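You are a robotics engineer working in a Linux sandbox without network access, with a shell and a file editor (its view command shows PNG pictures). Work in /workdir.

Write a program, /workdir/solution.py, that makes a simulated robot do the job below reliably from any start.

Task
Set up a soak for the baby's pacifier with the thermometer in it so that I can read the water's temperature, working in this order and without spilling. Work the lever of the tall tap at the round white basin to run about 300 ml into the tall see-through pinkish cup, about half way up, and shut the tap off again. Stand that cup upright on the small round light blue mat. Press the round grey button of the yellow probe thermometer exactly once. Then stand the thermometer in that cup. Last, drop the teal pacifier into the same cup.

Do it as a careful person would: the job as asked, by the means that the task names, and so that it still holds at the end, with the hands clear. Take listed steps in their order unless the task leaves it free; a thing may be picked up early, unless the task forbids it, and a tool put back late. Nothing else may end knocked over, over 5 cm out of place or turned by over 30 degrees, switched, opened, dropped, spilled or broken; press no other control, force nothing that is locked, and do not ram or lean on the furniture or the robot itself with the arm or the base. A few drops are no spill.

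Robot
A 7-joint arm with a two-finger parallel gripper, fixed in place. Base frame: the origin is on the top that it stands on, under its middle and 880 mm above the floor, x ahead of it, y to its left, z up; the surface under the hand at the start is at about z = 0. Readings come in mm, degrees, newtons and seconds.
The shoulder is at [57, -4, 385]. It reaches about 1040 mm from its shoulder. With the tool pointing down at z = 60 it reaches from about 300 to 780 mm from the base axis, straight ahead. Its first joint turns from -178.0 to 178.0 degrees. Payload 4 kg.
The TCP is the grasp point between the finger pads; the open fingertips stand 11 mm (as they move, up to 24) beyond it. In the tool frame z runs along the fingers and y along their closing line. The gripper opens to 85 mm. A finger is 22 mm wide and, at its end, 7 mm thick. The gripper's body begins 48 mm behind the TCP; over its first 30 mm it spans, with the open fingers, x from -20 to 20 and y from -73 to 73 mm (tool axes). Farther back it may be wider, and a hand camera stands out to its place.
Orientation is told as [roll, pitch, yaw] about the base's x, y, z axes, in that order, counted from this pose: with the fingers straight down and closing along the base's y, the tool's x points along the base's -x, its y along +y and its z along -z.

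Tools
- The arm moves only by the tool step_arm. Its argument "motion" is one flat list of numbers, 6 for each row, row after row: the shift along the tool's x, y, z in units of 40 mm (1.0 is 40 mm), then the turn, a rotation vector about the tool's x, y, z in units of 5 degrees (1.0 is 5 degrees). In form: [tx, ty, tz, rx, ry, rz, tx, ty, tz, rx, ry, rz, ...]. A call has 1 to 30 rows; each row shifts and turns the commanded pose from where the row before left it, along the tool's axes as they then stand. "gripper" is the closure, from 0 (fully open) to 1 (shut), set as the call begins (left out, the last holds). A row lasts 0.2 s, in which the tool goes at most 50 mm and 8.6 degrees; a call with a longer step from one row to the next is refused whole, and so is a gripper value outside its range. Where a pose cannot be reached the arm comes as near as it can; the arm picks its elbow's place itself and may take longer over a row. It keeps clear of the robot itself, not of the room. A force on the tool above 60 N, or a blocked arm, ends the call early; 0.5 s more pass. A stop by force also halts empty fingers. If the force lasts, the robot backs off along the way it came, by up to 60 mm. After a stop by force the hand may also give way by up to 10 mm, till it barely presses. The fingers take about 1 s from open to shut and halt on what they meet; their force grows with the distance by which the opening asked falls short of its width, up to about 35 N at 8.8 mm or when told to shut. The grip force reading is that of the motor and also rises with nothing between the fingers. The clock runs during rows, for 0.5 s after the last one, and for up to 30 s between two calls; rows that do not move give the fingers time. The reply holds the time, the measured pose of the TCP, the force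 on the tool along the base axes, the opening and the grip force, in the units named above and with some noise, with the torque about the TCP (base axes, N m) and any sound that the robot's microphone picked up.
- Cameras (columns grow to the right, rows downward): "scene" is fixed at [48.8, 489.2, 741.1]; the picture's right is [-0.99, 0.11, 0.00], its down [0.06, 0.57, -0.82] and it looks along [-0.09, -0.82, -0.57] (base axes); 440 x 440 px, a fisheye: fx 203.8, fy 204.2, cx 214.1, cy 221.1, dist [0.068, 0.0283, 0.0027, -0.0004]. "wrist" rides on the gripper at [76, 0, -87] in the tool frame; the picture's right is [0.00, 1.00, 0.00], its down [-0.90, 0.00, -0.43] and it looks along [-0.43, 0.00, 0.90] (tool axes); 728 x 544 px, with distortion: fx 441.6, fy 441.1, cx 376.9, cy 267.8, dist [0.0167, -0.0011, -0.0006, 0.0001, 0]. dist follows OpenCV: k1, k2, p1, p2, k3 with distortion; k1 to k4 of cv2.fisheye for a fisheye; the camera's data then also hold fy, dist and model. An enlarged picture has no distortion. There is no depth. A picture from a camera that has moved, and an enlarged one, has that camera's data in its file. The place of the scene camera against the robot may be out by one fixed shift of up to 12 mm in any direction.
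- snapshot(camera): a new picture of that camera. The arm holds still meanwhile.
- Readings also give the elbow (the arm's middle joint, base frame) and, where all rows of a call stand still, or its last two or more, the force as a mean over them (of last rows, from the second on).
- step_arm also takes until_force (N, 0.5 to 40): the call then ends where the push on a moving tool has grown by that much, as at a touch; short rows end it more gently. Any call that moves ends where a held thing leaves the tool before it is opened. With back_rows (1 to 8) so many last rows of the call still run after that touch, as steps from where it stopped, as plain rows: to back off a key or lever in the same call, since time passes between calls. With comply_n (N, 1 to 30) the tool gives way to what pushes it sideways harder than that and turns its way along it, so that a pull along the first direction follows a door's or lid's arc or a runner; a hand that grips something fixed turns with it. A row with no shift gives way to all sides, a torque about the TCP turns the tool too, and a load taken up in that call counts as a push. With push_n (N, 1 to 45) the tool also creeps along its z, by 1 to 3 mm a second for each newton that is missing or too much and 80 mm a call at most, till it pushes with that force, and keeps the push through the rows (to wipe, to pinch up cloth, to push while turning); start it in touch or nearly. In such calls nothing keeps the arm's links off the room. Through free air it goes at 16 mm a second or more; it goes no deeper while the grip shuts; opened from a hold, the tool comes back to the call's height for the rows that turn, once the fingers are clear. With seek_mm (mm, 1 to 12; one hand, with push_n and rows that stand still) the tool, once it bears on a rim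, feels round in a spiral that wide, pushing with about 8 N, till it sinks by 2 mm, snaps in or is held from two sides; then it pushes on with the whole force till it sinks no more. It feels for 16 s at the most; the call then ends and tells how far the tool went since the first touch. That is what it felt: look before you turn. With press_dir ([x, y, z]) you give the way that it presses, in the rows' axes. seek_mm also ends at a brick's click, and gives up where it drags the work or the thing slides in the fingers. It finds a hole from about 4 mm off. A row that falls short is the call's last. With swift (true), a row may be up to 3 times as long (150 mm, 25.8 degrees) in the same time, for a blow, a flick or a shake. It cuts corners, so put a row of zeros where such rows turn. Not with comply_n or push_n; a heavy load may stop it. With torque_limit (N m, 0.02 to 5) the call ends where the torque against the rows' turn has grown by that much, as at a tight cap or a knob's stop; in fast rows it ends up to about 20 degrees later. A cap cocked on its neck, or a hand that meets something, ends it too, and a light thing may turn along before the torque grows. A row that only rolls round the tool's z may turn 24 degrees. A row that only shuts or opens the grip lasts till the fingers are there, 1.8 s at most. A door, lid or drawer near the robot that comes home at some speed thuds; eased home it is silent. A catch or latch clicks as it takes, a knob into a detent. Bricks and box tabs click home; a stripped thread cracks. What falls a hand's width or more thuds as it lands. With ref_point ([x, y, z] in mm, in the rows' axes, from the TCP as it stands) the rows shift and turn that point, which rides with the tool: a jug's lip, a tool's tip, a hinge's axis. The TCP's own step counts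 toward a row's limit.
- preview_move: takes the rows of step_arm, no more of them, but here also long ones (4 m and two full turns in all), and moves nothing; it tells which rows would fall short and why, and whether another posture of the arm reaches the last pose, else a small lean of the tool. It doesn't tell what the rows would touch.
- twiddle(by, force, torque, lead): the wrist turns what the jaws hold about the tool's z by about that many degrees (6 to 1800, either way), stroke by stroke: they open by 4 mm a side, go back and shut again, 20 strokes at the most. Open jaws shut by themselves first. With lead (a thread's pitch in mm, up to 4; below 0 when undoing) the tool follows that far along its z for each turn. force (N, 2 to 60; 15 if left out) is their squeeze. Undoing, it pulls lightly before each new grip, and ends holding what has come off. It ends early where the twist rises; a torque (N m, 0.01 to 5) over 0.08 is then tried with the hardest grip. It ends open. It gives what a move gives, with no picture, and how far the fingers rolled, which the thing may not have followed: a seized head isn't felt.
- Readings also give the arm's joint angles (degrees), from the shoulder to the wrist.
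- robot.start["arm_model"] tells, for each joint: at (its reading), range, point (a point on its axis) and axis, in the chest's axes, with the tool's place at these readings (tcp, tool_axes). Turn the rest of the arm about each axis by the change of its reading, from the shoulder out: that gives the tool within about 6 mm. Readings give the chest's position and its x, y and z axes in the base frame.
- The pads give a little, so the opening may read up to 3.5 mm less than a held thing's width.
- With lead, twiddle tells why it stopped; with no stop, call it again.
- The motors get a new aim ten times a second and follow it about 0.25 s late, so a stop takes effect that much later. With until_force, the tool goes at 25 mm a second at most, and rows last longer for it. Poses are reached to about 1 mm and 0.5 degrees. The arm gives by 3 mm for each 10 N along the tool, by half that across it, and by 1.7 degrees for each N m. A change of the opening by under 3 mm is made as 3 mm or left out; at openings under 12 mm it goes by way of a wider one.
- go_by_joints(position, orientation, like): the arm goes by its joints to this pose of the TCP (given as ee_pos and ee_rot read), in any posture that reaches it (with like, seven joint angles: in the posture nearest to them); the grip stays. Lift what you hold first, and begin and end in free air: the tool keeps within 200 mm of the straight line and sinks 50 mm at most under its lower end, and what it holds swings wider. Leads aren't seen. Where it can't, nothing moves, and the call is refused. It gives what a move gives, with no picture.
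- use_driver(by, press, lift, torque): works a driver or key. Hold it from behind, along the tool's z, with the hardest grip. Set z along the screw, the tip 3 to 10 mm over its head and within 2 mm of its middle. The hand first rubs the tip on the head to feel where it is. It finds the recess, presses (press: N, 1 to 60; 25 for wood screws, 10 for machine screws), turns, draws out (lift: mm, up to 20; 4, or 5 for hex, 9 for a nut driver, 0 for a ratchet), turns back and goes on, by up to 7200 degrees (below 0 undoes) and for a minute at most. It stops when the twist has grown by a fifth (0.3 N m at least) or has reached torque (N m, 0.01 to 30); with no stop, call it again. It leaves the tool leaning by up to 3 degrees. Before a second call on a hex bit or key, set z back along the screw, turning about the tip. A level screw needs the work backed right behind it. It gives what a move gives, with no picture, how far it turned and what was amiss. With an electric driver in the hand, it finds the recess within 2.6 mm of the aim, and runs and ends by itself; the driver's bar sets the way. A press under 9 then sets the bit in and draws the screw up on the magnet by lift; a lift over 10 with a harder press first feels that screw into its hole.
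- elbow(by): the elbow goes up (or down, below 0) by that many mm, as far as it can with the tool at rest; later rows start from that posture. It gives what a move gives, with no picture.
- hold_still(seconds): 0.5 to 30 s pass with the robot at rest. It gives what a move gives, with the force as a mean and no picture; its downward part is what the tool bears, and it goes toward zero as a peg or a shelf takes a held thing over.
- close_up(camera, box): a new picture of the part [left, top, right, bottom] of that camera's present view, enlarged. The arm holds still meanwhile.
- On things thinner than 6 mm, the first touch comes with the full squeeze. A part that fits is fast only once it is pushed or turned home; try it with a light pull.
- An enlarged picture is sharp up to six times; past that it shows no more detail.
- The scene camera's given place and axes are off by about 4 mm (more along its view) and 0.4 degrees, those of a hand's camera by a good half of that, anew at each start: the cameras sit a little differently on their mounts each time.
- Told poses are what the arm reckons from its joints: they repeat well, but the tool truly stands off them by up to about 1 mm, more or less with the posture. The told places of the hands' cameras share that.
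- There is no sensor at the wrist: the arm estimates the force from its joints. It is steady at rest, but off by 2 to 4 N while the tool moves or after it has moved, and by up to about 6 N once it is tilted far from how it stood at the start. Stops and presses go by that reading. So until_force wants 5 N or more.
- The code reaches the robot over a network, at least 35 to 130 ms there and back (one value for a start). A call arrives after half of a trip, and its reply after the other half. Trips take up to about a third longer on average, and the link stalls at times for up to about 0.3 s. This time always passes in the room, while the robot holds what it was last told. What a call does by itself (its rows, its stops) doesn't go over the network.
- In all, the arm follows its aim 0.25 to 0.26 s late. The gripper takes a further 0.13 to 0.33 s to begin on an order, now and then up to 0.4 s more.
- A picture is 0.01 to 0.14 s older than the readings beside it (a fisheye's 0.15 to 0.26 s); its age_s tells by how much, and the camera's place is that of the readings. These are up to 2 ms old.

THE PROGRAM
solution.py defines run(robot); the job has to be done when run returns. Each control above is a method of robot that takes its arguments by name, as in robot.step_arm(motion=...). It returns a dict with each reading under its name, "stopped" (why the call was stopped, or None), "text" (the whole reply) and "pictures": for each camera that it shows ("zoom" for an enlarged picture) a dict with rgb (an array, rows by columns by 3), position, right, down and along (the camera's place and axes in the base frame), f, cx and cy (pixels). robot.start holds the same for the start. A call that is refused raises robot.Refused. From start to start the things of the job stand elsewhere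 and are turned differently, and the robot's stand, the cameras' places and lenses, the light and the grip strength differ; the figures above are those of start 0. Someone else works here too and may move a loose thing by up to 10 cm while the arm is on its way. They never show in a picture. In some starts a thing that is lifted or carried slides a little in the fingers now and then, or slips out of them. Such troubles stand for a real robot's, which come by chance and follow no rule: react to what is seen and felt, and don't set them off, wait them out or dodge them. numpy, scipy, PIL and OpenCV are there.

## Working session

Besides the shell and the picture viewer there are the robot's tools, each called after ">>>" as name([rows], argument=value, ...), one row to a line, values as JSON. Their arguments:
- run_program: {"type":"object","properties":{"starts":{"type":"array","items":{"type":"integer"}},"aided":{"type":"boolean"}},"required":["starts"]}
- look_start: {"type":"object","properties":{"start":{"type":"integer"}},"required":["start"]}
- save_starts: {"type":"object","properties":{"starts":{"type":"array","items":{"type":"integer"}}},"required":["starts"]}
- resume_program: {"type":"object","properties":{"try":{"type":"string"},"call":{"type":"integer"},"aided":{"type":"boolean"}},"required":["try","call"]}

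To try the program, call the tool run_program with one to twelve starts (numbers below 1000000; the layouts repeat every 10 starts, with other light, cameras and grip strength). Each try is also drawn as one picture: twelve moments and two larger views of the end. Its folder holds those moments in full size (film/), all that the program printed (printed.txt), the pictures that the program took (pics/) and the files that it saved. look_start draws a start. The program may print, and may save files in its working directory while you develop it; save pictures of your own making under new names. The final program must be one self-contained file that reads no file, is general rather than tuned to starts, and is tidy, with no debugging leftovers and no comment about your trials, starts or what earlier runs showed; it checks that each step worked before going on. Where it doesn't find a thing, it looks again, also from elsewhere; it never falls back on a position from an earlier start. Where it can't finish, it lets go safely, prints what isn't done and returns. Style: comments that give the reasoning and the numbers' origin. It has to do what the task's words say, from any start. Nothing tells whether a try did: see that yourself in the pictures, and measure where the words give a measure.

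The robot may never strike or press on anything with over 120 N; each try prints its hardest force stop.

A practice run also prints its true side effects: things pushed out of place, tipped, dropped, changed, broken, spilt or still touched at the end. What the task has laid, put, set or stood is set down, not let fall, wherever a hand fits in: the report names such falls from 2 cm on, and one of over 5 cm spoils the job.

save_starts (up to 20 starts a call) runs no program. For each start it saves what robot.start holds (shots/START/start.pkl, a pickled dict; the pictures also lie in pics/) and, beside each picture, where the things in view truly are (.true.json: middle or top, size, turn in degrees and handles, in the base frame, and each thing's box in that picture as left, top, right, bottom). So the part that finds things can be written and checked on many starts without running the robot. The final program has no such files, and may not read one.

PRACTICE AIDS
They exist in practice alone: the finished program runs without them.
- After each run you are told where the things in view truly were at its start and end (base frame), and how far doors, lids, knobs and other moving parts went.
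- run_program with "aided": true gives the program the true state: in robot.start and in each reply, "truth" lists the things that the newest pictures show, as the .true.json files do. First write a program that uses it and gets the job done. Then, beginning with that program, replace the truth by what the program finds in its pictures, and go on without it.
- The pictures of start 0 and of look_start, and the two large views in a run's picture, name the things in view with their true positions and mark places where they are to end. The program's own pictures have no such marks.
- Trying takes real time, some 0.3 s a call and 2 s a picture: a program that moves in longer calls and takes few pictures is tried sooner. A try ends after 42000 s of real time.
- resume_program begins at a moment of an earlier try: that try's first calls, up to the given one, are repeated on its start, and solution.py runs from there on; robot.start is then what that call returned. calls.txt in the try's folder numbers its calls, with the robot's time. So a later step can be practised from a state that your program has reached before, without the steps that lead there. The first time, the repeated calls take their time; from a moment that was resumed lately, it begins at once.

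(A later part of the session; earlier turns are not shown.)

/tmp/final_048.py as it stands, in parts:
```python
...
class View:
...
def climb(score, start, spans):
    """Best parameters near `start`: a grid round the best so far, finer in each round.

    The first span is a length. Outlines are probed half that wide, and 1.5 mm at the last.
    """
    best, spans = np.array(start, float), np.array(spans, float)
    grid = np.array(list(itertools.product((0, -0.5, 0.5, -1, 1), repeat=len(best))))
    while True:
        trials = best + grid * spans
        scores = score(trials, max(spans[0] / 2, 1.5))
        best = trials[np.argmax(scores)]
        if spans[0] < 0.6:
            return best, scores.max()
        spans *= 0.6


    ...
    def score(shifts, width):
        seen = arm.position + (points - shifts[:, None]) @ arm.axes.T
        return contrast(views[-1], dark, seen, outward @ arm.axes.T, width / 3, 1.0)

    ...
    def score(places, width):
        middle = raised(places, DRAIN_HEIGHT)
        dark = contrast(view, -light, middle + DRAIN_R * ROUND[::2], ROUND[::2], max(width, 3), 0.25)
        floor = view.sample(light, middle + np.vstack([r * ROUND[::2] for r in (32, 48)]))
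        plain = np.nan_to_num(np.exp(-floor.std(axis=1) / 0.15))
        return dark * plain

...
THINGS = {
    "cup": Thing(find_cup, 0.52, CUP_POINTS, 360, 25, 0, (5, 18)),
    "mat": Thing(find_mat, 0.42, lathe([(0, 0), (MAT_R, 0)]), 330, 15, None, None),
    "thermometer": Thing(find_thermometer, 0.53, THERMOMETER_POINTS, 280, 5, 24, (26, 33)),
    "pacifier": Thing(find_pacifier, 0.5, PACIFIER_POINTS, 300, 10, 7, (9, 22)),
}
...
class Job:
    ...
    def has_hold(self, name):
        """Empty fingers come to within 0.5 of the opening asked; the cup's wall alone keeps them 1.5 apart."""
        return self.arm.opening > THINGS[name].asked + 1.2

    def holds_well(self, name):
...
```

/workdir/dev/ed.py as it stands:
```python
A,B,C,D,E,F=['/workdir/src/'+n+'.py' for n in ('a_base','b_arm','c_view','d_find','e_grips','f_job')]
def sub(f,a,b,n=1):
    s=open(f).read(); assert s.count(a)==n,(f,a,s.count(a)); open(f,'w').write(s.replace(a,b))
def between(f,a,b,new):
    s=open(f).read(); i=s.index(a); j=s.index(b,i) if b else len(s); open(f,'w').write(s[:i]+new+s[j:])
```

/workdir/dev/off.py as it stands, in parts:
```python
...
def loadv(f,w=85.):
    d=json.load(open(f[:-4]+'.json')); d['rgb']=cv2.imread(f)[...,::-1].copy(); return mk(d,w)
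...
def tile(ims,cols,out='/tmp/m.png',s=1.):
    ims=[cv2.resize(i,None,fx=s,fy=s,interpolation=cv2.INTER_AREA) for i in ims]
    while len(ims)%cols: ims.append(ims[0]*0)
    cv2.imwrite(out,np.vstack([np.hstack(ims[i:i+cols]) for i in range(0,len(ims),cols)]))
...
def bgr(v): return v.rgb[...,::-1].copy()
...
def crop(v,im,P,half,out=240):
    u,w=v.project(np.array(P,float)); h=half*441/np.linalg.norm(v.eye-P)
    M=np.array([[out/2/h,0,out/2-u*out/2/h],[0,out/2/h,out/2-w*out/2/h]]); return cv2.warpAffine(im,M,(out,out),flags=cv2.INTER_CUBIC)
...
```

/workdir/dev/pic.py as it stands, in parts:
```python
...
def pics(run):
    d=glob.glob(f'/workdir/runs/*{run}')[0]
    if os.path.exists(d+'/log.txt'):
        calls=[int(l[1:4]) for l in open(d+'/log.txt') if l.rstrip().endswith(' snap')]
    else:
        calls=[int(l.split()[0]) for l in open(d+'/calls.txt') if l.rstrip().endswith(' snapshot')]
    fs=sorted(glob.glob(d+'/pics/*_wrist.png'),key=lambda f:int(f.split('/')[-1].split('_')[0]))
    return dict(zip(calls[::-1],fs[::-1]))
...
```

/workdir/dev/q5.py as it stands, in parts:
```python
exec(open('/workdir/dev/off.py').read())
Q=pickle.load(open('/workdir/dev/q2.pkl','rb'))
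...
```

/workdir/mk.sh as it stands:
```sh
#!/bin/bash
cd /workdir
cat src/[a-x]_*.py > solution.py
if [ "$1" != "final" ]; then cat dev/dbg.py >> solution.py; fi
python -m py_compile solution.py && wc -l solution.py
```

View /tmp/m.png

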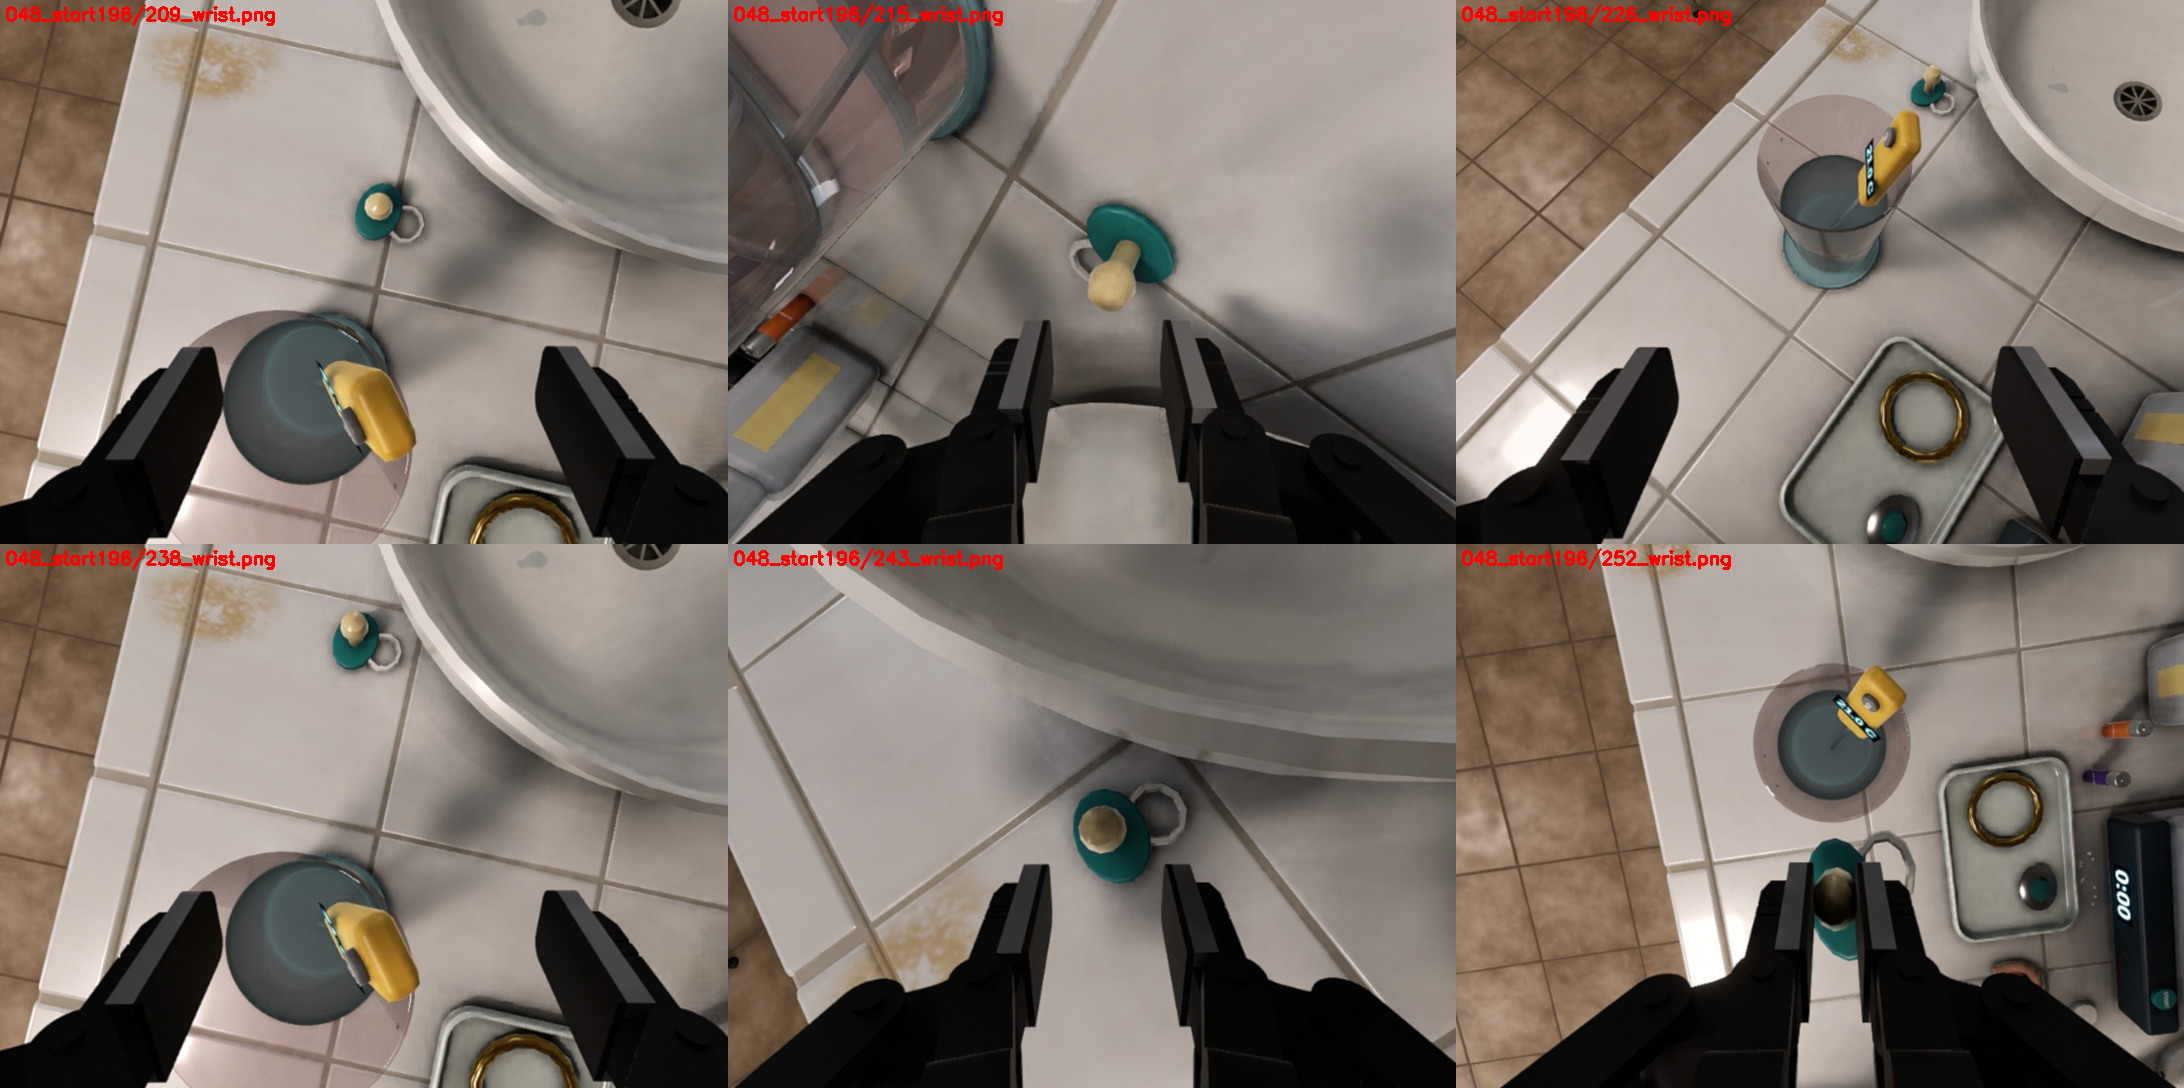

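```bash
cd /workdir && cmp solution.py /tmp/final_048.py && cat > solution.py <<'EOF'
def run(robot):
    for asked in (32, 7, 32, 7, 7, 52, 24, 52, 24, 24, 38, 0, 32, 7):
        r = robot.step_arm(motion=[0.0] * 12, gripper=1 - asked / 85)
        later = robot.step_arm(motion=[0.0] * 12)
        print(asked, r["width"], later["width"], end=" | ")
EOF
```

```text
(no output)
```

>>> resume_program(try="048_start196", call=1)

```text
start 196: the program ran to its end; ended at 38 s after 28 calls; force stops 0; side effects: none; picture: runs/049_start196/film.png
truly, at the start (base frame, mm): measuring cup middle [682.0, 56.0, 68.0], turned 118.0 degrees; drip mat middle [498.0, -72.0, 2.0], turned -133.0 degrees; probe thermometer middle [370.0, 42.0, 7.0], turned -62.0 degrees; pacifier middle [617.0, -94.0, 17.0], turned -12.0 degrees
truly, at the end (base frame, mm): measuring cup middle [682.0, 56.0, 68.0], turned 118.0 degrees; drip mat middle [498.0, -72.0, 2.0], turned -133.0 degrees; probe thermometer middle [370.0, 42.0, 7.0], turned -62.0 degrees; pacifier middle [617.0, -94.0, 17.0], turned -12.0 degrees
32 32.0 32.0 | 7 6.4 6.4 | 32 32.4 32.4 | 7 6.9 6.9 | 7 6.9 6.9 | 52 52.4 52.4 | 24 23.7 23.7 | 52 52.4 52.4 | 24 23.7 23.7 | 24 23.7 23.7 | 38 38.4 38.4 | 0 0.0 0.0 | 32 32.0 32.0 | 7 6.0 6.0 |
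```

>>> resume_program(try="048_start193", call=1)

```text
start 193: the program ran to its end; ended at 38 s after 28 calls; force stops 0; side effects: none; picture: runs/050_start193/film.png
truly, at the start (base frame, mm): measuring cup middle [445.0, 513.0, 68.0], turned 59.0 degrees; drip mat middle [524.0, 367.0, 2.0], turned 84.0 degrees; probe thermometer start button middle [330.0, 250.0, 16.0], slid to -0.0 (shut 0.0, open 2.0); probe thermometer middle [262.0, 224.0, 7.0], turned -159.0 degrees
truly, at the end (base frame, mm): measuring cup middle [445.0, 513.0, 68.0], turned 59.0 degrees; drip mat middle [524.0, 367.0, 2.0], turned 84.0 degrees; probe thermometer start button middle [330.0, 250.0, 16.0], slid to -0.0 (shut 0.0, open 2.0); probe thermometer middle [262.0, 224.0, 7.0], turned -159.0 degrees
truly, parts that move: probe thermometer start button slides from 0 (shut) to 2 (open) mm: -0 at the start, -0 to -0 on the way, -0 at the end
32 32.4 32.4 | 7 6.8 6.8 | 32 32.0 32.0 | 7 7.9 7.9 | 7 7.9 7.9 | 52 51.7 51.7 | 24 23.6 23.6 | 52 51.7 51.7 | 24 23.6 23.6 | 24 23.6 23.6 | 38 37.6 37.6 | 0 0.0 0.0 | 32 32.0 32.0 | 7 5.9 5.9 |
```

```bash
cd /workdir && cp /tmp/final_048.py solution.py && wc -l solution.py
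```

```text
1899 solution.py
```

```bash
cd /workdir && grep -h "left the tool" runs/*/log.txt | grep -o " w [0-9.]*" | sort | uniq -c; cat > /tmp/e2.py <<'EOF'
exec(open('/workdir/dev/ed.py').read())
sub(F,'''        """Empty fingers come to within 0.5 of the opening asked; the cup's wall alone keeps them 1.5 apart."""
        return self.arm.opening > THINGS[name].asked + 1.2
''','''        """Empty fingers read 0 when shut, and else up to about 1 mm off the opening asked."""
        asked = THINGS[name].asked
        return self.arm.opening > (asked + 2 if asked else 1)
''')
sub(D,'''        trials = best + grid * spans
        scores = score(trials, max(spans[0] / 2, 1.5))
        best = trials[np.argmax(scores)]''','''        guesses = best + grid * spans
        scores = score(guesses, max(spans[0] / 2, 1.5))
        best = guesses[np.argmax(scores)]''') if 'trials = best' in open(D).read() else None
EOF
python /tmp/e2.py && ./mk.sh final && diff /tmp/final_048.py solution.py; grep -n "trials" solution.py; awk 'length>116{print FILENAME": "FNR}' solution.py; rm -rf /tmp/src_051; cp -r src /tmp/src_051; cp solution.py /tmp/final_051.py
```

```text
     15  w 0.0
1900 solution.py
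761,763c761,763
<         trials = best + grid * spans
<         scores = score(trials, max(spans[0] / 2, 1.5))
<         best = trials[np.argmax(scores)]
---
>         guesses = best + grid * spans
>         scores = score(guesses, max(spans[0] / 2, 1.5))
>         best = guesses[np.argmax(scores)]
1501,1502c1501,1503
<         """Empty fingers come to within 0.5 of the opening asked; the cup's wall alone keeps them 1.5 apart."""
<         return self.arm.opening > THINGS[name].asked + 1.2
---
>         """Empty fingers read 0 when shut, and else up to about 1 mm off the opening asked."""
>         asked = THINGS[name].asked
>         return self.arm.opening > (asked + 2 if asked else 1)
```

>>> run_program(starts=[200,201,202,203,204,205,206,207,208,209])

```text
start 200: the program ran to its end; ended at 319 s after 187 calls; force stops 0; side effects: none; picture: runs/051_start200/film.png
truly, at the start (base frame, mm): measuring cup middle [739.0, 50.0, 68.0], turned -91.0 degrees; drip mat middle [627.0, -34.0, 2.0], turned -73.0 degrees; probe thermometer middle [274.0, -62.0, 7.0], turned -143.0 degrees; pacifier middle [681.0, -234.0, 17.0], turned 180.0 degrees; battery cover middle [615.0, -418.0, 162.0], turned to -0.0 degrees (shut 0.0, open 120.0); gold bangle middle [520.0, -225.0, 9.0], turned 180.0 degrees; worn toothbrush head middle [210.0, -313.0, 186.0], turned 180.0 degrees; toothpaste tube middle [457.0, -514.0, 558.0], turned -171.0 degrees; jewelry dish middle [480.0, -225.0, 7.0], turned 180.0 degrees; ultrasonic cleaner lid middle [400.0, -414.0, 106.0], turned to -0.0 degrees (shut 0.0, open 105.0); battery middle [540.0, -310.0, 25.0], turned 180.0 degrees; silver brooch middle [440.0, -250.0, 11.0], turned 180.0 degrees;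 automatic soap dispenser middle [615.0, -369.0, 85.0], turned 180.0 degrees; rechargeable battery middle [580.0, -330.0, 25.0], turned 180.0 degrees; dental retainer middle [343.0, -228.0, 5.0], turned -160.0 degrees; ultrasonic cleaner middle [400.0, -400.0, 50.0], turned 180.0 degrees
truly, at the end (base frame, mm): measuring cup middle [622.0, -38.0, 72.0], turned -91.0 degrees; drip mat middle [627.0, -34.0, 2.0], turned -73.0 degrees; probe thermometer start button middle [648.0, -59.0, 153.0], slid to -0.0 (shut 0.0, open 2.0); probe thermometer middle [627.0, -45.0, 84.0], turned 146.0 degrees; pacifier middle [610.0, -17.0, 61.0], turned -153.0 degrees; gold bangle middle [520.0, -225.0, 9.0], turned 180.0 degrees; jewelry dish middle [480.0, -225.0, 7.0], turned 180.0 degrees; battery middle [540.0, -310.0, 25.0], turned 180.0 degrees; rechargeable battery middle [580.0, -330.0, 25.0], turned 180.0 degrees; dental retainer middle [343.0, -228.0, 5.0], turned -160.0 degrees; automatic soap dispenser middle [615.0, -369.0, 85.0], turned 180.0 degrees; ultrasonic cleaner lid middle [400.0, -414.0, 106.0], turned to -0.0 degrees (shut 0.0, open 105.0); worn toothbrush head middle [210.0, -313.0, 186.0], turned 180.0 degrees; ultrasonic cleaner middle [400.0, -400.0, 50.0], turned 180.0 degrees
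truly, parts that move: battery cover turns from 0 (shut) to 120 (open) degrees: -0 at the start, -0 to -0 on the way, -0 at the end; ultrasonic cleaner lid turns from 0 (shut) to 105 (open) degrees: -0 at the start, -0 to -0 on the way, -0 at the end; counter tap turns from 0 (shut) to 45 (open) degrees: 0 at the start, 0 to 13.2 on the way, 0 at the end; ultrasonic cleaner start button slides from 0 (shut) to 3 (open) mm: -0 at the start, -0 to -0 on the way, -0 at the end; probe thermometer start button slides from 0 (shut) to 2 (open) mm: -0 at the start, -0 to -0 on the way, -0 at the end; electric toothbrush start button slides from 0 (shut) to 2 (open) mm: -0 at the start, -0 to -0 on the way, -0 at the end; nail care drawer slides from 0 (shut) to 380 (open) mm: 0 at the start, 0 to 0 on the way, 0 at the end; tweezers leg turns from 0 (shut) to 6 (open) degrees: -0 at the start, -0 to -0 on the way, -0 at the end
The cup holds about 295 ml.
All done.

start 201: the program ran to its end; ended at 344 s after 202 calls; force stops 0; side effects: none; picture: runs/051_start201/film.png
truly, at the start (base frame, mm): measuring cup middle [641.0, 59.0, 68.0], turned 63.0 degrees; drip mat middle [533.0, -153.0, 2.0], turned -123.0 degrees; probe thermometer start button middle [425.0, 86.0, 16.0], slid to -0.0 (shut 0.0, open 2.0); probe thermometer middle [441.0, 15.0, 7.0], turned -77.0 degrees; pacifier middle [555.0, -60.0, 17.0], turned 70.0 degrees
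truly, at the end (base frame, mm): measuring cup middle [531.0, -153.0, 72.0], turned 16.0 degrees; drip mat middle [533.0, -153.0, 2.0], turned -123.0 degrees; probe thermometer start button middle [542.0, -184.0, 153.0], slid to -0.0 (shut 0.0, open 2.0); probe thermometer middle [531.0, -161.0, 84.0], turned 113.0 degrees; pacifier middle [526.0, -129.0, 74.0], turned -74.0 degrees; battery cover middle [515.0, -418.0, 162.0], turned to -0.0 degrees (shut 0.0, open 120.0); gold bangle middle [420.0, -225.0, 9.0], turned 180.0 degrees; battery middle [440.0, -310.0, 25.0], turned 180.0 degrees; jewelry dish middle [380.0, -225.0, 7.0], turned 180.0 degrees; silver brooch middle [340.0, -250.0, 11.0], turned 180.0 degrees; automatic soap dispenser middle [515.0, -369.0, 85.0], turned 180.0 degrees; rechargeable battery middle [480.0, -330.0, 25.0], turned 180.0 degrees; ultrasonic cleaner lid middle [300.0, -414.0, 106.0], turned to -0.0 degrees (shut 0.0, open 105.0); dental retainer middle [243.0, -228.0, 5.0], turned -160.0 degrees; ultrasonic cleaner middle [300.0, -400.0, 50.0], turned 180.0 degrees; retainer tablet middle [200.0, -285.0, 5.0], turned -90.0 degrees
truly, parts that move: probe thermometer start button slides from 0 (shut) to 2 (open) mm: -0 at the start, -0 to -0 on the way, -0 at the end; battery cover turns from 0 (shut) to 120 (open) degrees: -0 at the start, -0 to -0 on the way, -0 at the end; ultrasonic cleaner lid turns from 0 (shut) to 105 (open) degrees: -0 at the start, -0 to -0 on the way, -0 at the end; counter tap turns from 0 (shut) to 45 (open) degrees: 0 at the start, 0 to 13 on the way, 0 at the end; ultrasonic cleaner start button slides from 0 (shut) to 3 (open) mm: -0 at the start, -0 to -0 on the way, -0 at the end; electric toothbrush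 start button slides from 0 (shut) to 2 (open) mm: -0 at the start, -0 to -0 on the way, -0 at the end; nail care drawer slides from 0 (shut) to 380 (open) mm: 0 at the start, 0 to 0 on the way, 0 at the end
The cup holds about 307 ml.
All done.

start 202: the program ran to its end; ended at 406 s after 210 calls; force stops 0; side effects: none; picture: runs/051_start202/film.png
truly, at the start (base frame, mm): measuring cup middle [548.0, -447.0, 68.0], turned -134.0 degrees; drip mat middle [325.0, -572.0, 2.0], turned 3.0 degrees; probe thermometer middle [273.0, -269.0, 7.0], turned -46.0 degrees; pacifier middle [401.0, -471.0, 17.0], turned -112.0 degrees
truly, at the end (base frame, mm): measuring cup middle [323.0, -570.0, 72.0], turned -147.0 degrees; drip mat middle [325.0, -572.0, 2.0], turned 3.0 degrees; probe thermometer start button middle [340.0, -599.0, 153.0], slid to -0.0 (shut 0.0, open 2.0); probe thermometer middle [327.0, -577.0, 84.0], turned 122.0 degrees; pacifier middle [324.0, -550.0, 77.0], turned -49.0 degrees; battery cover middle [140.0, -730.0, 162.0], turned to -0.0 degrees (shut 0.0, open 120.0); gold bangle middle [209.0, -527.0, 9.0], turned 135.0 degrees; battery middle [163.0, -601.0, 25.0], turned 135.0 degrees; automatic soap dispenser middle [174.0, -696.0, 85.0], turned 135.0 degrees; jewelry dish middle [180.0, -498.0, 7.0], turned 135.0 degrees; rechargeable battery middle [177.0, -643.0, 25.0], turned 135.0 degrees; silver brooch middle [134.0, -488.0, 11.0], turned 135.0 degrees; ultrasonic cleaner lid middle [-10.0, -576.0, 106.0], turned to -0.0 degrees (shut 0.0, open 105.0); ultrasonic cleaner start button middle [6.0, -475.0, 53.0], slid to -0.0 (shut 0.0, open 3.0); dental retainer middle [81.0, -403.0, 5.0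], turned 155.0 degrees; ultrasonic cleaner middle [0.0, -566.0, 50.0], turned 135.0 degrees
truly, parts that move: battery cover turns from 0 (shut) to 120 (open) degrees: -0 at the start, -0 to -0 on the way, -0 at the end; counter tap turns from 0 (shut) to 45 (open) degrees: 0 at the start, 0 to 13.3 on the way, 0 at the end; ultrasonic cleaner lid turns from 0 (shut) to 105 (open) degrees: -0 at the start, -0 to -0 on the way, -0 at the end; ultrasonic cleaner start button slides from 0 (shut) to 3 (open) mm: -0 at the start, -0 to -0 on the way, -0 at the end; probe thermometer start button slides from 0 (shut) to 2 (open) mm: -0 at the start, -0 to -0 on the way, -0 at the end; electric toothbrush start button slides from 0 (shut) to 2 (open) mm: -0 at the start, -0 to -0 on the way, -0 at the end; nail care drawer slides from 0 (shut) to 380 (open) mm: 0 at the start, 0 to 0 on the way, 0 at the end; tweezers leg turns from 0 (shut) to 6 (open) degrees: -0 at the start, -0 to -0 on the way, -0 at the end
The cup holds about 304 ml.
Trying to stand the cup on the mat: the arm did not get to [ 477. -824.  164.] (out of reach).
All done.

start 203: the program ran to its end; ended at 342 s after 189 calls; force stops 0; side effects: none; picture: runs/051_start203/film.png
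truly, at the start (base frame, mm): measuring cup middle [445.0, 513.0, 68.0], turned 59.0 degrees; drip mat middle [524.0, 367.0, 2.0], turned 84.0 degrees; probe thermometer start button middle [330.0, 250.0, 16.0], slid to -0.0 (shut 0.0, open 2.0); probe thermometer middle [262.0, 224.0, 7.0], turned -158.0 degrees; pacifier middle [758.0, 72.0, 17.0], turned -97.0 degrees; battery cover middle [695.0, 105.0, 162.0], turned to -0.0 degrees (shut 0.0, open 120.0); toothpaste tube middle [651.0, -75.0, 558.0], turned -126.0 degrees; worn toothbrush head middle [334.0, -108.0, 186.0], turned -135.0 degrees; gold bangle middle [491.0, 173.0, 9.0], turned -135.0 degrees; jewelry dish middle [463.0, 145.0, 7.0], turned -135.0 degrees; silver brooch middle [453.0, 99.0, 11.0], turned -135.0 degrees; battery middle [566.0, 128.0, 25.0], turned -135.0 degrees; ultrasonic cleaner lid middle [540.0, -45.0, 106.0], turned to -0.0 degrees (shut 0.0, open 105.0); automatic soap dispenser middle [660.0, 139.0, 85.0], turned -135.0 degrees
truly, at the end (base frame, mm): measuring cup middle [523.0, 369.0, 72.0], turned 22.0 degrees; drip mat middle [524.0, 367.0, 2.0], turned 84.0 degrees; probe thermometer start button middle [548.0, 391.0, 153.0], slid to -0.0 (shut 0.0, open 2.0); probe thermometer middle [529.0, 375.0, 84.0], turned -141.0 degrees; pacifier middle [511.0, 346.0, 68.0], turned 16.0 degrees; battery cover middle [695.0, 105.0, 162.0], turned to -0.0 degrees (shut 0.0, open 120.0); gold bangle middle [491.0, 173.0, 9.0], turned -135.0 degrees; battery middle [566.0, 128.0, 25.0], turned -135.0 degrees; jewelry dish middle [463.0, 145.0, 7.0], turned -135.0 degrees; rechargeable battery middle [608.0, 142.0, 25.0], turned -135.0 degrees; automatic soap dispenser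 middle [660.0, 139.0, 85.0], turned -135.0 degrees; silver brooch middle [453.0, 99.0, 11.0], turned -135.0 degrees; ultrasonic cleaner lid middle [540.0, -45.0, 106.0], turned to -0.0 degrees (shut 0.0, open 105.0); dental retainer middle [368.0, 46.0, 5.0], turned -115.0 degrees; ultrasonic cleaner middle [531.0, -35.0, 50.0], turned -135.0 degrees; worn toothbrush head middle [334.0, -108.0, 186.0], turned -135.0 degrees
truly, parts that move: probe thermometer start button slides from 0 (shut) to 2 (open) mm: -0 at the start, -0 to -0 on the way, -0 at the end; battery cover turns from 0 (shut) to 120 (open) degrees: -0 at the start, -0 to -0 on the way, -0 at the end; ultrasonic cleaner lid turns from 0 (shut) to 105 (open) degrees: -0 at the start, -0 to -0 on the way, -0 at the end; lens solution bottle lid turns from 0 (shut) to 150 (open) degrees: -0 at the start, -0 to -0 on the way, -0 at the end; counter tap turns from 0 (shut) to 45 (open) degrees: 0 at the start, 0 to 13 on the way, 0 at the end; ultrasonic cleaner start button slides from 0 (shut) to 3 (open) mm: -0 at the start, -0 to -0 on the way, -0 at the end; electric toothbrush start button slides from 0 (shut) to 2 (open) mm: -0 at the start, -0 to -0 on the way, -0 at the end; tweezers leg turns from 0 (shut) to 6 (open) degrees: -0 at the start, -0 to -0 on the way, -0 at the end
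The cup holds about 311 ml.
All done.

start 204: the program ran to its end; ended at 369 s after 208 calls; force stops 0; side effects: none; picture: runs/051_start204/film.png
truly, at the start (base frame, mm): measuring cup middle [814.0, 48.0, 68.0], turned -161.0 degrees; drip mat middle [516.0, 42.0, 2.0], turned 167.0 degrees; probe thermometer start button middle [373.0, 13.0, 16.0], slid to -0.0 (shut 0.0, open 2.0); probe thermometer middle [377.0, -60.0, 7.0], turned -87.0 degrees; lens solution bottle middle [237.0, -514.0, 546.0], turned -162.0 degrees; worn toothbrush head middle [210.0, -313.0, 186.0], turned 180.0 degrees; face wash tube middle [116.0, -514.0, 558.0], turned 168.0 degrees; toothpaste tube middle [358.0, -549.0, 558.0], turned 174.0 degrees; toothpaste tube middle [457.0, -514.0, 558.0], turned -171.0 degrees; toothbrush charger plug middle [240.0, -626.0, 210.0], turned 180.0 degrees; ultrasonic cleaner plug middle [360.0, -626.0, 210.0], turned 180.0 degrees; ultrasonic cleaner lid middle [400.0, -414.0, 106.0], turned to -0.0 degrees (shut 0.0, open 105.0); toothpaste tube middle [456.0, -589.0, 558.0], turned 169.0 degrees; water flosser plug middle [120.0, -626.0, 210.0], turned 180.0 degrees; electric toothbrush middle [210.0, -315.0, 83.0], turned 180.0 degrees; ultrasonic cleaner start button middle [340.0, -332.0, 53.0], slid to -0.0 (shut 0.0, open 3.0)
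truly, at the end (base frame, mm): measuring cup middle [514.0, 41.0, 72.0], turned -178.0 degrees; drip mat middle [516.0, 42.0, 2.0], turned 168.0 degrees; probe thermometer start button middle [535.0, 68.0, 163.0], slid to -0.0 (shut 0.0, open 2.0); probe thermometer middle [528.0, 60.0, 90.0], turned -127.0 degrees; pacifier middle [497.0, 34.0, 61.0], turned -63.0 degrees; jewelry dish middle [480.0, -225.0, 7.0], turned 180.0 degrees; gold bangle middle [520.0, -225.0, 9.0], turned 180.0 degrees; silver brooch middle [440.0, -250.0, 11.0], turned 180.0 degrees; dental retainer middle [343.0, -228.0, 5.0], turned -160.0 degrees; worn toothbrush head middle [210.0, -313.0, 186.0], turned 180.0 degrees; battery middle [540.0, -310.0, 25.0], turned 180.0 degrees
truly, parts that move: probe thermometer start button slides from 0 (shut) to 2 (open) mm: -0 at the start, -0 to -0 on the way, -0 at the end; ultrasonic cleaner lid turns from 0 (shut) to 105 (open) degrees: -0 at the start, -0 to -0 on the way, -0 at the end; ultrasonic cleaner start button slides from 0 (shut) to 3 (open) mm: -0 at the start, -0 to -0 on the way, -0 at the end; toothpaste tube lid turns from 0 (shut) to 150 (open) degrees: -0 at the start, -0 to -0 on the way, -0 at the end; toothpaste tube lid turns from 0 (shut) to 150 (open) degrees: -0 at the start, -0 to -0 on the way, -0 at the end; toothpaste tube lid turns from 0 (shut) to 150 (open) degrees: -0 at the start, -0 to -0 on the way, -0 at the end; makeup mirror glass turns from 0 (shut) to 180 (open) degrees: 0 at the start, 0 to 0 on the way, 0 at the end; face wash tube lid turns from 0 (shut) to 150 (open) degrees: -0 at the start, -0 to -0 on the way, -0 at the end
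The cup holds about 302 ml.
Trying to stand the thermometer in the cup: the thermometer is not seen standing in the cup.
All done.

start 205: the program ran to its end; ended at 363 s after 202 calls; force stops 0; side effects: none; picture: runs/051_start205/film.png
truly, at the start (base frame, mm): measuring cup middle [354.0, 432.0, 68.0], turned 168.0 degrees; drip mat middle [600.0, 307.0, 2.0], turned 151.0 degrees; probe thermometer start button middle [284.0, 195.0, 16.0], slid to -0.0 (shut 0.0, open 2.0); probe thermometer middle [224.0, 154.0, 7.0], turned -146.0 degrees; pacifier middle [449.0, 288.0, 17.0], turned -72.0 degrees
truly, at the end (base frame, mm): measuring cup middle [597.0, 307.0, 72.0], turned 171.0 degrees; drip mat middle [600.0, 307.0, 2.0], turned 151.0 degrees; probe thermometer start button middle [625.0, 322.0, 164.0], slid to -0.0 (shut 0.0, open 2.0); probe thermometer middle [617.0, 318.0, 91.0], turned -153.0 degrees; pacifier middle [599.0, 302.0, 60.0], turned -134.0 degrees; battery cover middle [730.0, 140.0, 162.0], turned to -0.0 degrees (shut 0.0, open 120.0); automatic soap dispenser middle [696.0, 174.0, 85.0], turned -135.0 degrees; battery middle [601.0, 163.0, 25.0], turned -135.0 degrees; rechargeable battery middle [643.0, 177.0, 25.0], turned -135.0 degrees; gold bangle middle [527.0, 209.0, 9.0], turned -135.0 degrees; jewelry dish middle [499.0, 180.0, 7.0], turned -135.0 degrees; ultrasonic cleaner lid middle [576.0, -10.0, 106.0], turned to -0.0 degrees (shut 0.0, open 105.0); silver brooch middle [488.0, 134.0, 11.0], turned -135.0 degrees; ultrasonic cleaner start button middle [475.0, 6.0, 53.0], slid to -0.0 (shut 0.0, open 3.0); ultrasonic cleaner middle [566.0, 0.0, 50.0], turned -135.0 degrees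; toothpaste tube lid middle [686.0, -40.0, 483.0], turned to -0.0 degrees (shut 0.0, open 150.0)
truly, parts that move: probe thermometer start button slides from 0 (shut) to 2 (open) mm: -0 at the start, -0 to -0 on the way, -0 at the end; toothpaste tube lid turns from 0 (shut) to 150 (open) degrees: -0 at the start, -0 to -0 on the way, -0 at the end; toothpaste tube lid turns from 0 (shut) to 150 (open) degrees: -0 at the start, -0 to -0 on the way, -0 at the end; toothpaste tube lid turns from 0 (shut) to 150 (open) degrees: -0 at the start, -0 to -0 on the way, -0 at the end; battery cover turns from 0 (shut) to 120 (open) degrees: -0 at the start, -0 to -0 on the way, -0 at the end; lens solution bottle lid turns from 0 (shut) to 150 (open) degrees: -0 at the start, -0 to -0 on the way, -0 at the end; counter tap turns from 0 (shut) to 45 (open) degrees: 0 at the start, 0 to 13 on the way, 0 at the end; ultrasonic cleaner lid turns from 0 (shut) to 105 (open) degrees: -0 at the start, -0 to -0 on the way, -0 at the end
The cup holds about 304 ml.
All done.

start 206: the program ran to its end; ended at 353 s after 190 calls; force stops 0; side effects: none; picture: runs/051_start206/film.png
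truly, at the start (base frame, mm): measuring cup middle [682.0, 56.0, 68.0], turned 118.0 degrees; drip mat middle [498.0, -72.0, 2.0], turned -133.0 degrees; probe thermometer start button middle [335.0, 106.0, 16.0], slid to -0.0 (shut 0.0, open 2.0); probe thermometer middle [370.0, 42.0, 7.0], turned -62.0 degrees; pacifier middle [617.0, -94.0, 17.0], turned -12.0 degrees
truly, at the end (base frame, mm): measuring cup middle [497.0, -72.0, 72.0], turned 79.0 degrees; drip mat middle [498.0, -72.0, 2.0], turned -133.0 degrees; probe thermometer start button middle [520.0, -97.0, 154.0], slid to -0.0 (shut 0.0, open 2.0); probe thermometer middle [504.0, -78.0, 84.0], turned 131.0 degrees; pacifier middle [471.0, -62.0, 62.0], turned -86.0 degrees; gold bangle middle [420.0, -225.0, 9.0], turned 180.0 degrees; jewelry dish middle [380.0, -225.0, 7.0], turned 180.0 degrees; silver brooch middle [340.0, -250.0, 11.0], turned 180.0 degrees; battery middle [440.0, -310.0, 25.0], turned 180.0 degrees; battery cover middle [515.0, -418.0, 162.0], turned to -0.0 degrees (shut 0.0, open 120.0); rechargeable battery middle [480.0, -330.0, 25.0], turned 180.0 degrees; dental retainer middle [243.0, -228.0, 5.0], turned -160.0 degrees; automatic soap dispenser middle [515.0, -369.0, 85.0], turned 180.0 degrees; ultrasonic cleaner lid middle [300.0, -414.0, 106.0], turned to -0.0 degrees (shut 0.0, open 105.0); worn toothbrush head middle [110.0, -313.0, 186.0], turned 180.0 degrees; retainer tablet middle [200.0, -285.0, 5.0], turned -90.0 degrees
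truly, parts that move: probe thermometer start button slides from 0 (shut) to 2 (open) mm: -0 at the start, -0 to -0 on the way, -0 at the end; battery cover turns from 0 (shut) to 120 (open) degrees: -0 at the start, -0 to -0 on the way, -0 at the end; ultrasonic cleaner lid turns from 0 (shut) to 105 (open) degrees: -0 at the start, -0 to -0 on the way, -0 at the end; counter tap turns from 0 (shut) to 45 (open) degrees: 0 at the start, 0 to 13.4 on the way, 0 at the end; ultrasonic cleaner start button slides from 0 (shut) to 3 (open) mm: -0 at the start, -0 to -0 on the way, -0 at the end; electric toothbrush start button slides from 0 (shut) to 2 (open) mm: -0 at the start, -0 to -0 on the way, -0 at the end; tweezers leg turns from 0 (shut) to 6 (open) degrees: -0 at the start, -0 to -0 on the way, -0 at the end; nail care drawer slides from 0 (shut) to 380 (open) mm: 0 at the start, 0 to 0 on the way, 0 at the end
The cup holds about 301 ml.
All done.

start 207: the program ran to its end; ended at 560 s after 316 calls; force stops 0; side effects: none; picture: runs/051_start207/film.png
truly, at the start (base frame, mm): measuring cup middle [468.0, 552.0, 68.0], turned 61.0 degrees; drip mat middle [604.0, 341.0, 2.0], turned -65.0 degrees; probe thermometer start button middle [386.0, 228.0, 16.0], slid to -0.0 (shut 0.0, open 2.0); probe thermometer middle [324.0, 189.0, 7.0], turned -148.0 degrees; pacifier middle [770.0, 241.0, 17.0], turned 19.0 degrees; toothpaste tube middle [687.0, -40.0, 558.0], turned -126.0 degrees; battery cover middle [730.0, 140.0, 162.0], turned to -0.0 degrees (shut 0.0, open 120.0); toothpaste tube lid middle [641.0, -134.0, 483.0], turned to -0.0 degrees (shut 0.0, open 150.0); worn toothbrush head middle [369.0, -72.0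, 186.0], turned -135.0 degrees; toothpaste tube middle [641.0, -135.0, 558.0], turned -141.0 degrees; ultrasonic cleaner lid middle [576.0, -10.0, 106.0], turned to -0.0 degrees (shut 0.0, open 105.0); automatic soap dispenser middle [696.0, 174.0, 85.0], turned -135.0 degrees; toothpaste tube middle [739.0, -94.0, 558.0], turned -146.0 degrees; gold bangle middle [527.0, 209.0, 9.0], turned -135.0 degrees; battery middle [601.0, 163.0, 25.0], turned -135.0 degrees; jewelry dish middle [498.0, 181.0, 7.0], turned -135.0 degrees
truly, at the end (base frame, mm): measuring cup middle [596.0, 341.0, 72.0], turned 29.0 degrees; drip mat middle [604.0, 341.0, 2.0], turned -65.0 degrees; probe thermometer start button middle [624.0, 357.0, 164.0], slid to -0.0 (shut 0.0, open 2.0); probe thermometer middle [616.0, 352.0, 91.0], turned -150.0 degrees; pacifier middle [581.0, 323.0, 64.0], turned -13.0 degrees; battery cover middle [730.0, 141.0, 162.0], turned to -0.0 degrees (shut 0.0, open 120.0); automatic soap dispenser middle [695.0, 175.0, 85.0], turned -134.0 degrees; battery middle [601.0, 163.0, 25.0], turned -135.0 degrees; gold bangle middle [527.0, 209.0, 9.0], turned -135.0 degrees; rechargeable battery middle [643.0, 177.0, 25.0], turned -135.0 degrees; jewelry dish middle [498.0, 181.0, 7.0], turned -135.0 degrees; silver brooch middle [488.0, 135.0, 11.0], turned -135.0 degrees; ultrasonic cleaner lid middle [576.0, -10.0, 106.0], turned to -0.0 degrees (shut 0.0, open 105.0); ultrasonic cleaner middle [566.0, 0.0, 50.0], turned -135.0 degrees; dental retainer middle [403.0, 82.0, 5.0], turned -115.0 degrees; worn toothbrush head middle [369.0, -72.0, 186.0], turned -135.0 degrees
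truly, parts that move: probe thermometer start button slides from 0 (shut) to 2 (open) mm: -0 at the start, -0 to -0 on the way, -0 at the end; battery cover turns from 0 (shut) to 120 (open) degrees: -0 at the start, -0 to -0 on the way, -0 at the end; toothpaste tube lid turns from 0 (shut) to 150 (open) degrees: -0 at the start, -0 to -0 on the way, -0 at the end; ultrasonic cleaner lid turns from 0 (shut) to 105 (open) degrees: -0 at the start, -0 to -0 on the way, -0 at the end; lens solution bottle lid turns from 0 (shut) to 150 (open) degrees: -0 at the start, -0 to -0 on the way, -0 at the end; counter tap turns from 0 (shut) to 45 (open) degrees: 0 at the start, 0 to 13.1 on the way, 0 at the end; ultrasonic cleaner start button slides from 0 (shut) to 3 (open) mm: -0 at the start, -0 to -0 on the way, -0 at the end; electric toothbrush start button slides from 0 (shut) to 2 (open) mm: -0 at the start, -0 to -0 on the way, -0 at the end
The cup holds about 314 ml.
Trying to drop the pacifier into the cup: the hand met something on its way to the pacifier.
Trying to drop the pacifier into the cup: the pacifier was never where it had just been seen.
All done.

start 208: the program ran to its end; ended at 345 s after 191 calls; force stops 0; side effects: none; picture: runs/051_start208/film.png
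truly, at the start (base frame, mm): measuring cup middle [531.0, 66.0, 68.0], turned -88.0 degrees; drip mat middle [705.0, -4.0, 2.0], turned 99.0 degrees; probe thermometer start button middle [294.0, -36.0, 16.0], slid to -0.0 (shut 0.0, open 2.0); probe thermometer middle [361.0, -66.0, 7.0], turned -25.0 degrees; pacifier middle [557.0, -193.0, 17.0], turned 139.0 degrees; toothpaste tube middle [357.0, -514.0, 558.0], turned -171.0 degrees; toothpaste tube middle [258.0, -549.0, 558.0], turned 174.0 degrees; worn toothbrush head middle [110.0, -313.0, 186.0], turned 180.0 degrees; ultrasonic cleaner lid middle [300.0, -414.0, 106.0], turned to -0.0 degrees (shut 0.0, open 105.0); battery cover middle [515.0, -418.0, 162.0], turned to -0.0 degrees (shut 0.0, open 120.0); lens solution bottle middle [137.0, -514.0, 546.0], turned -162.0 degrees; ultrasonic cleaner start button middle [240.0, -332.0, 53.0], slid to -0.0 (shut 0.0, open 3.0); battery charger plug middle [400.0, -626.0, 210.0], turned 180.0 degrees; ultrasonic cleaner plug middle [260.0, -626.0, 210.0], turned 180.0 degrees; automatic soap dispenser middle [515.0, -369.0, 85.0], turned 180.0 degrees; ultrasonic cleaner middle [300.0, -400.0, 50.0], turned 180.0 degrees
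truly, at the end (base frame, mm): measuring cup middle [704.0, -4.0, 72.0], turned -83.0 degrees; drip mat middle [705.0, -4.0, 2.0], turned 99.0 degrees; probe thermometer start button middle [737.0, 0.0, 153.0], slid to -0.0 (shut 0.0, open 2.0); probe thermometer middle [712.0, -1.0, 84.0], turned -176.0 degrees; pacifier middle [681.0, 0.0, 72.0], turned 177.0 degrees; gold bangle middle [420.0, -225.0, 9.0], turned 180.0 degrees; battery cover middle [515.0, -418.0, 162.0], turned to -0.0 degrees (shut 0.0, open 120.0); rechargeable battery middle [480.0, -330.0, 25.0], turned 180.0 degrees; automatic soap dispenser middle [515.0, -369.0, 85.0], turned 180.0 degrees; battery middle [440.0, -310.0, 25.0], turned 180.0 degrees; jewelry dish middle [380.0, -225.0, 7.0], turned 180.0 degrees; silver brooch middle [340.0, -250.0, 11.0], turned 180.0 degrees
truly, parts that move: probe thermometer start button slides from 0 (shut) to 2 (open) mm: -0 at the start, -0 to -0 on the way, -0 at the end; ultrasonic cleaner lid turns from 0 (shut) to 105 (open) degrees: -0 at the start, -0 to -0 on the way, -0 at the end; battery cover turns from 0 (shut) to 120 (open) degrees: -0 at the start, -0 to -0 on the way, -0 at the end; ultrasonic cleaner start button slides from 0 (shut) to 3 (open) mm: -0 at the start, -0 to -0 on the way, -0 at the end; toothpaste tube lid turns from 0 (shut) to 150 (open) degrees: -0 at the start, -0 to -0 on the way, -0 at the end; toothpaste tube lid turns from 0 (shut) to 150 (open) degrees: -0 at the start, -0 to -0 on the way, -0 at the end; counter tap turns from 0 (shut) to 45 (open) degrees: 0 at the start, 0 to 13 on the way, 0 at the end; electric toothbrush start button slides from 0 (shut) to 2 (open) mm: -0 at the start, -0 to -0 on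 the way, -0 at the end
The cup holds about 294 ml.
All done.

start 209: the program ran to its end; ended at 344 s after 196 calls; force stops 0; side effects: none; picture: runs/051_start209/film.png
truly, at the start (base frame, mm): measuring cup middle [702.0, 64.0, 68.0], turned 26.0 degrees; drip mat middle [665.0, -208.0, 2.0], turned -107.0 degrees; probe thermometer start button middle [347.0, 57.0, 16.0], slid to -0.0 (shut 0.0, open 2.0); probe thermometer middle [329.0, -14.0, 7.0], turned -104.0 degrees; pacifier middle [703.0, -453.0, 17.0], turned -27.0 degrees; toothpaste tube middle [457.0, -514.0, 558.0], turned -171.0 degrees; toothpaste tube lid middle [358.0, -548.0, 483.0], turned to -0.0 degrees (shut 0.0, open 150.0); worn toothbrush head middle [210.0, -312.0, 186.0], turned 180.0 degrees; toothpaste tube middle [358.0, -549.0, 558.0], turned 174.0 degrees; ultrasonic cleaner lid middle [400.0, -414.0, 106.0], turned to -0.0 degrees (shut 0.0, open 105.0); battery cover middle [615.0, -417.0, 162.0], turned to -0.0 degrees (shut 0.0, open 120.0); toothpaste tube middle [456.0, -589.0, 558.0], turned 169.0 degrees; ultrasonic cleaner start button middle [340.0, -332.0, 53.0], slid to -0.0 (shut 0.0, open 3.0); silver brooch middle [440.0, -250.0, 11.0], turned 180.0 degrees; automatic soap dispenser middle [615.0, -369.0, 85.0], turned -180.0 degrees; battery middle [540.0, -310.0, 25.0], turned -180.0 degrees
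truly, at the end (base frame, mm): measuring cup middle [657.0, -208.0, 72.0], turned 17.0 degrees; drip mat middle [665.0, -208.0, 2.0], turned -107.0 degrees; probe thermometer start button middle [688.0, -217.0, 163.0], slid to -0.0 (shut 0.0, open 2.0); probe thermometer middle [678.0, -214.0, 90.0], turned 163.0 degrees; pacifier middle [632.0, -211.0, 59.0], turned -47.0 degrees; battery cover middle [615.0, -417.0, 162.0], turned to -0.0 degrees (shut 0.0, open 120.0); automatic soap dispenser middle [615.0, -369.0, 85.0], turned -180.0 degrees; battery middle [540.0, -310.0, 25.0], turned -180.0 degrees; rechargeable battery middle [580.0, -330.0, 25.0], turned -180.0 degrees; gold bangle middle [520.0, -225.0, 9.0], turned -180.0 degrees; jewelry dish middle [480.0, -225.0, 7.0], turned -180.0 degrees; ultrasonic cleaner lid middle [400.0, -414.0, 106.0], turned to -0.0 degrees (shut 0.0, open 105.0); silver brooch middle [440.0, -250.0, 11.0], turned 180.0 degrees; ultrasonic cleaner middle [400.0, -400.0, 50.0], turned -180.0 degrees; dental retainer middle [343.0, -228.0, 5.0], turned -160.0 degrees; worn toothbrush head middle [210.0, -312.0, 186.0], turned 180.0 degrees
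truly, parts that move: probe thermometer start button slides from 0 (shut) to 2 (open) mm: -0 at the start, -0 to -0 on the way, -0 at the end; toothpaste tube lid turns from 0 (shut) to 150 (open) degrees: -0 at the start, -0 to -0 on the way, -0 at the end; ultrasonic cleaner lid turns from 0 (shut) to 105 (open) degrees: -0 at the start, -0 to -0 on the way, -0 at the end; battery cover turns from 0 (shut) to 120 (open) degrees: -0 at the start, -0 to -0 on the way, -0 at the end; ultrasonic cleaner start button slides from 0 (shut) to 3 (open) mm: -0 at the start, -0 to -0 on the way, -0 at the end; counter tap turns from 0 (shut) to 45 (open) degrees: 0 at the start, 0 to 12.8 on the way, 0 at the end; electric toothbrush start button slides from 0 (shut) to 2 (open) mm: -0 at the start, -0 to -0 on the way, -0 at the end; nail care drawer slides from 0 (shut) to 380 (open) mm: 0 at the start, 0 to 0 on the way, 0 at the end
The cup holds about 293 ml.
All done.
```

```bash
cd /workdir && cmp solution.py /tmp/final_051.py && cmp solution.py runs/051_start209/solution.py && echo same && cat > dev/endv.py <<'EOF'
exec(open('/workdir/dev/off.py').read())
cups={200:(622,-38),201:(531,-153),202:(323,-570),203:(523,369),204:(514,41),205:(597,307),206:(497,-72),207:(596,341),208:(704,-4),209:(657,-208)}
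ims=[]
for s,c in cups.items():
    P=pics(f'051_start{s}')
    for k in sorted(P)[-1:]:
        v=loadv(P[k]); im=crop(v,bgr(v),[*c,105],72,280); cv2.putText(im,str(s),(4,20),0,0.7,(0,0,255),2); ims.append(im)
tile(ims,5)
EOF
python dev/endv.py
```

```text
same
```

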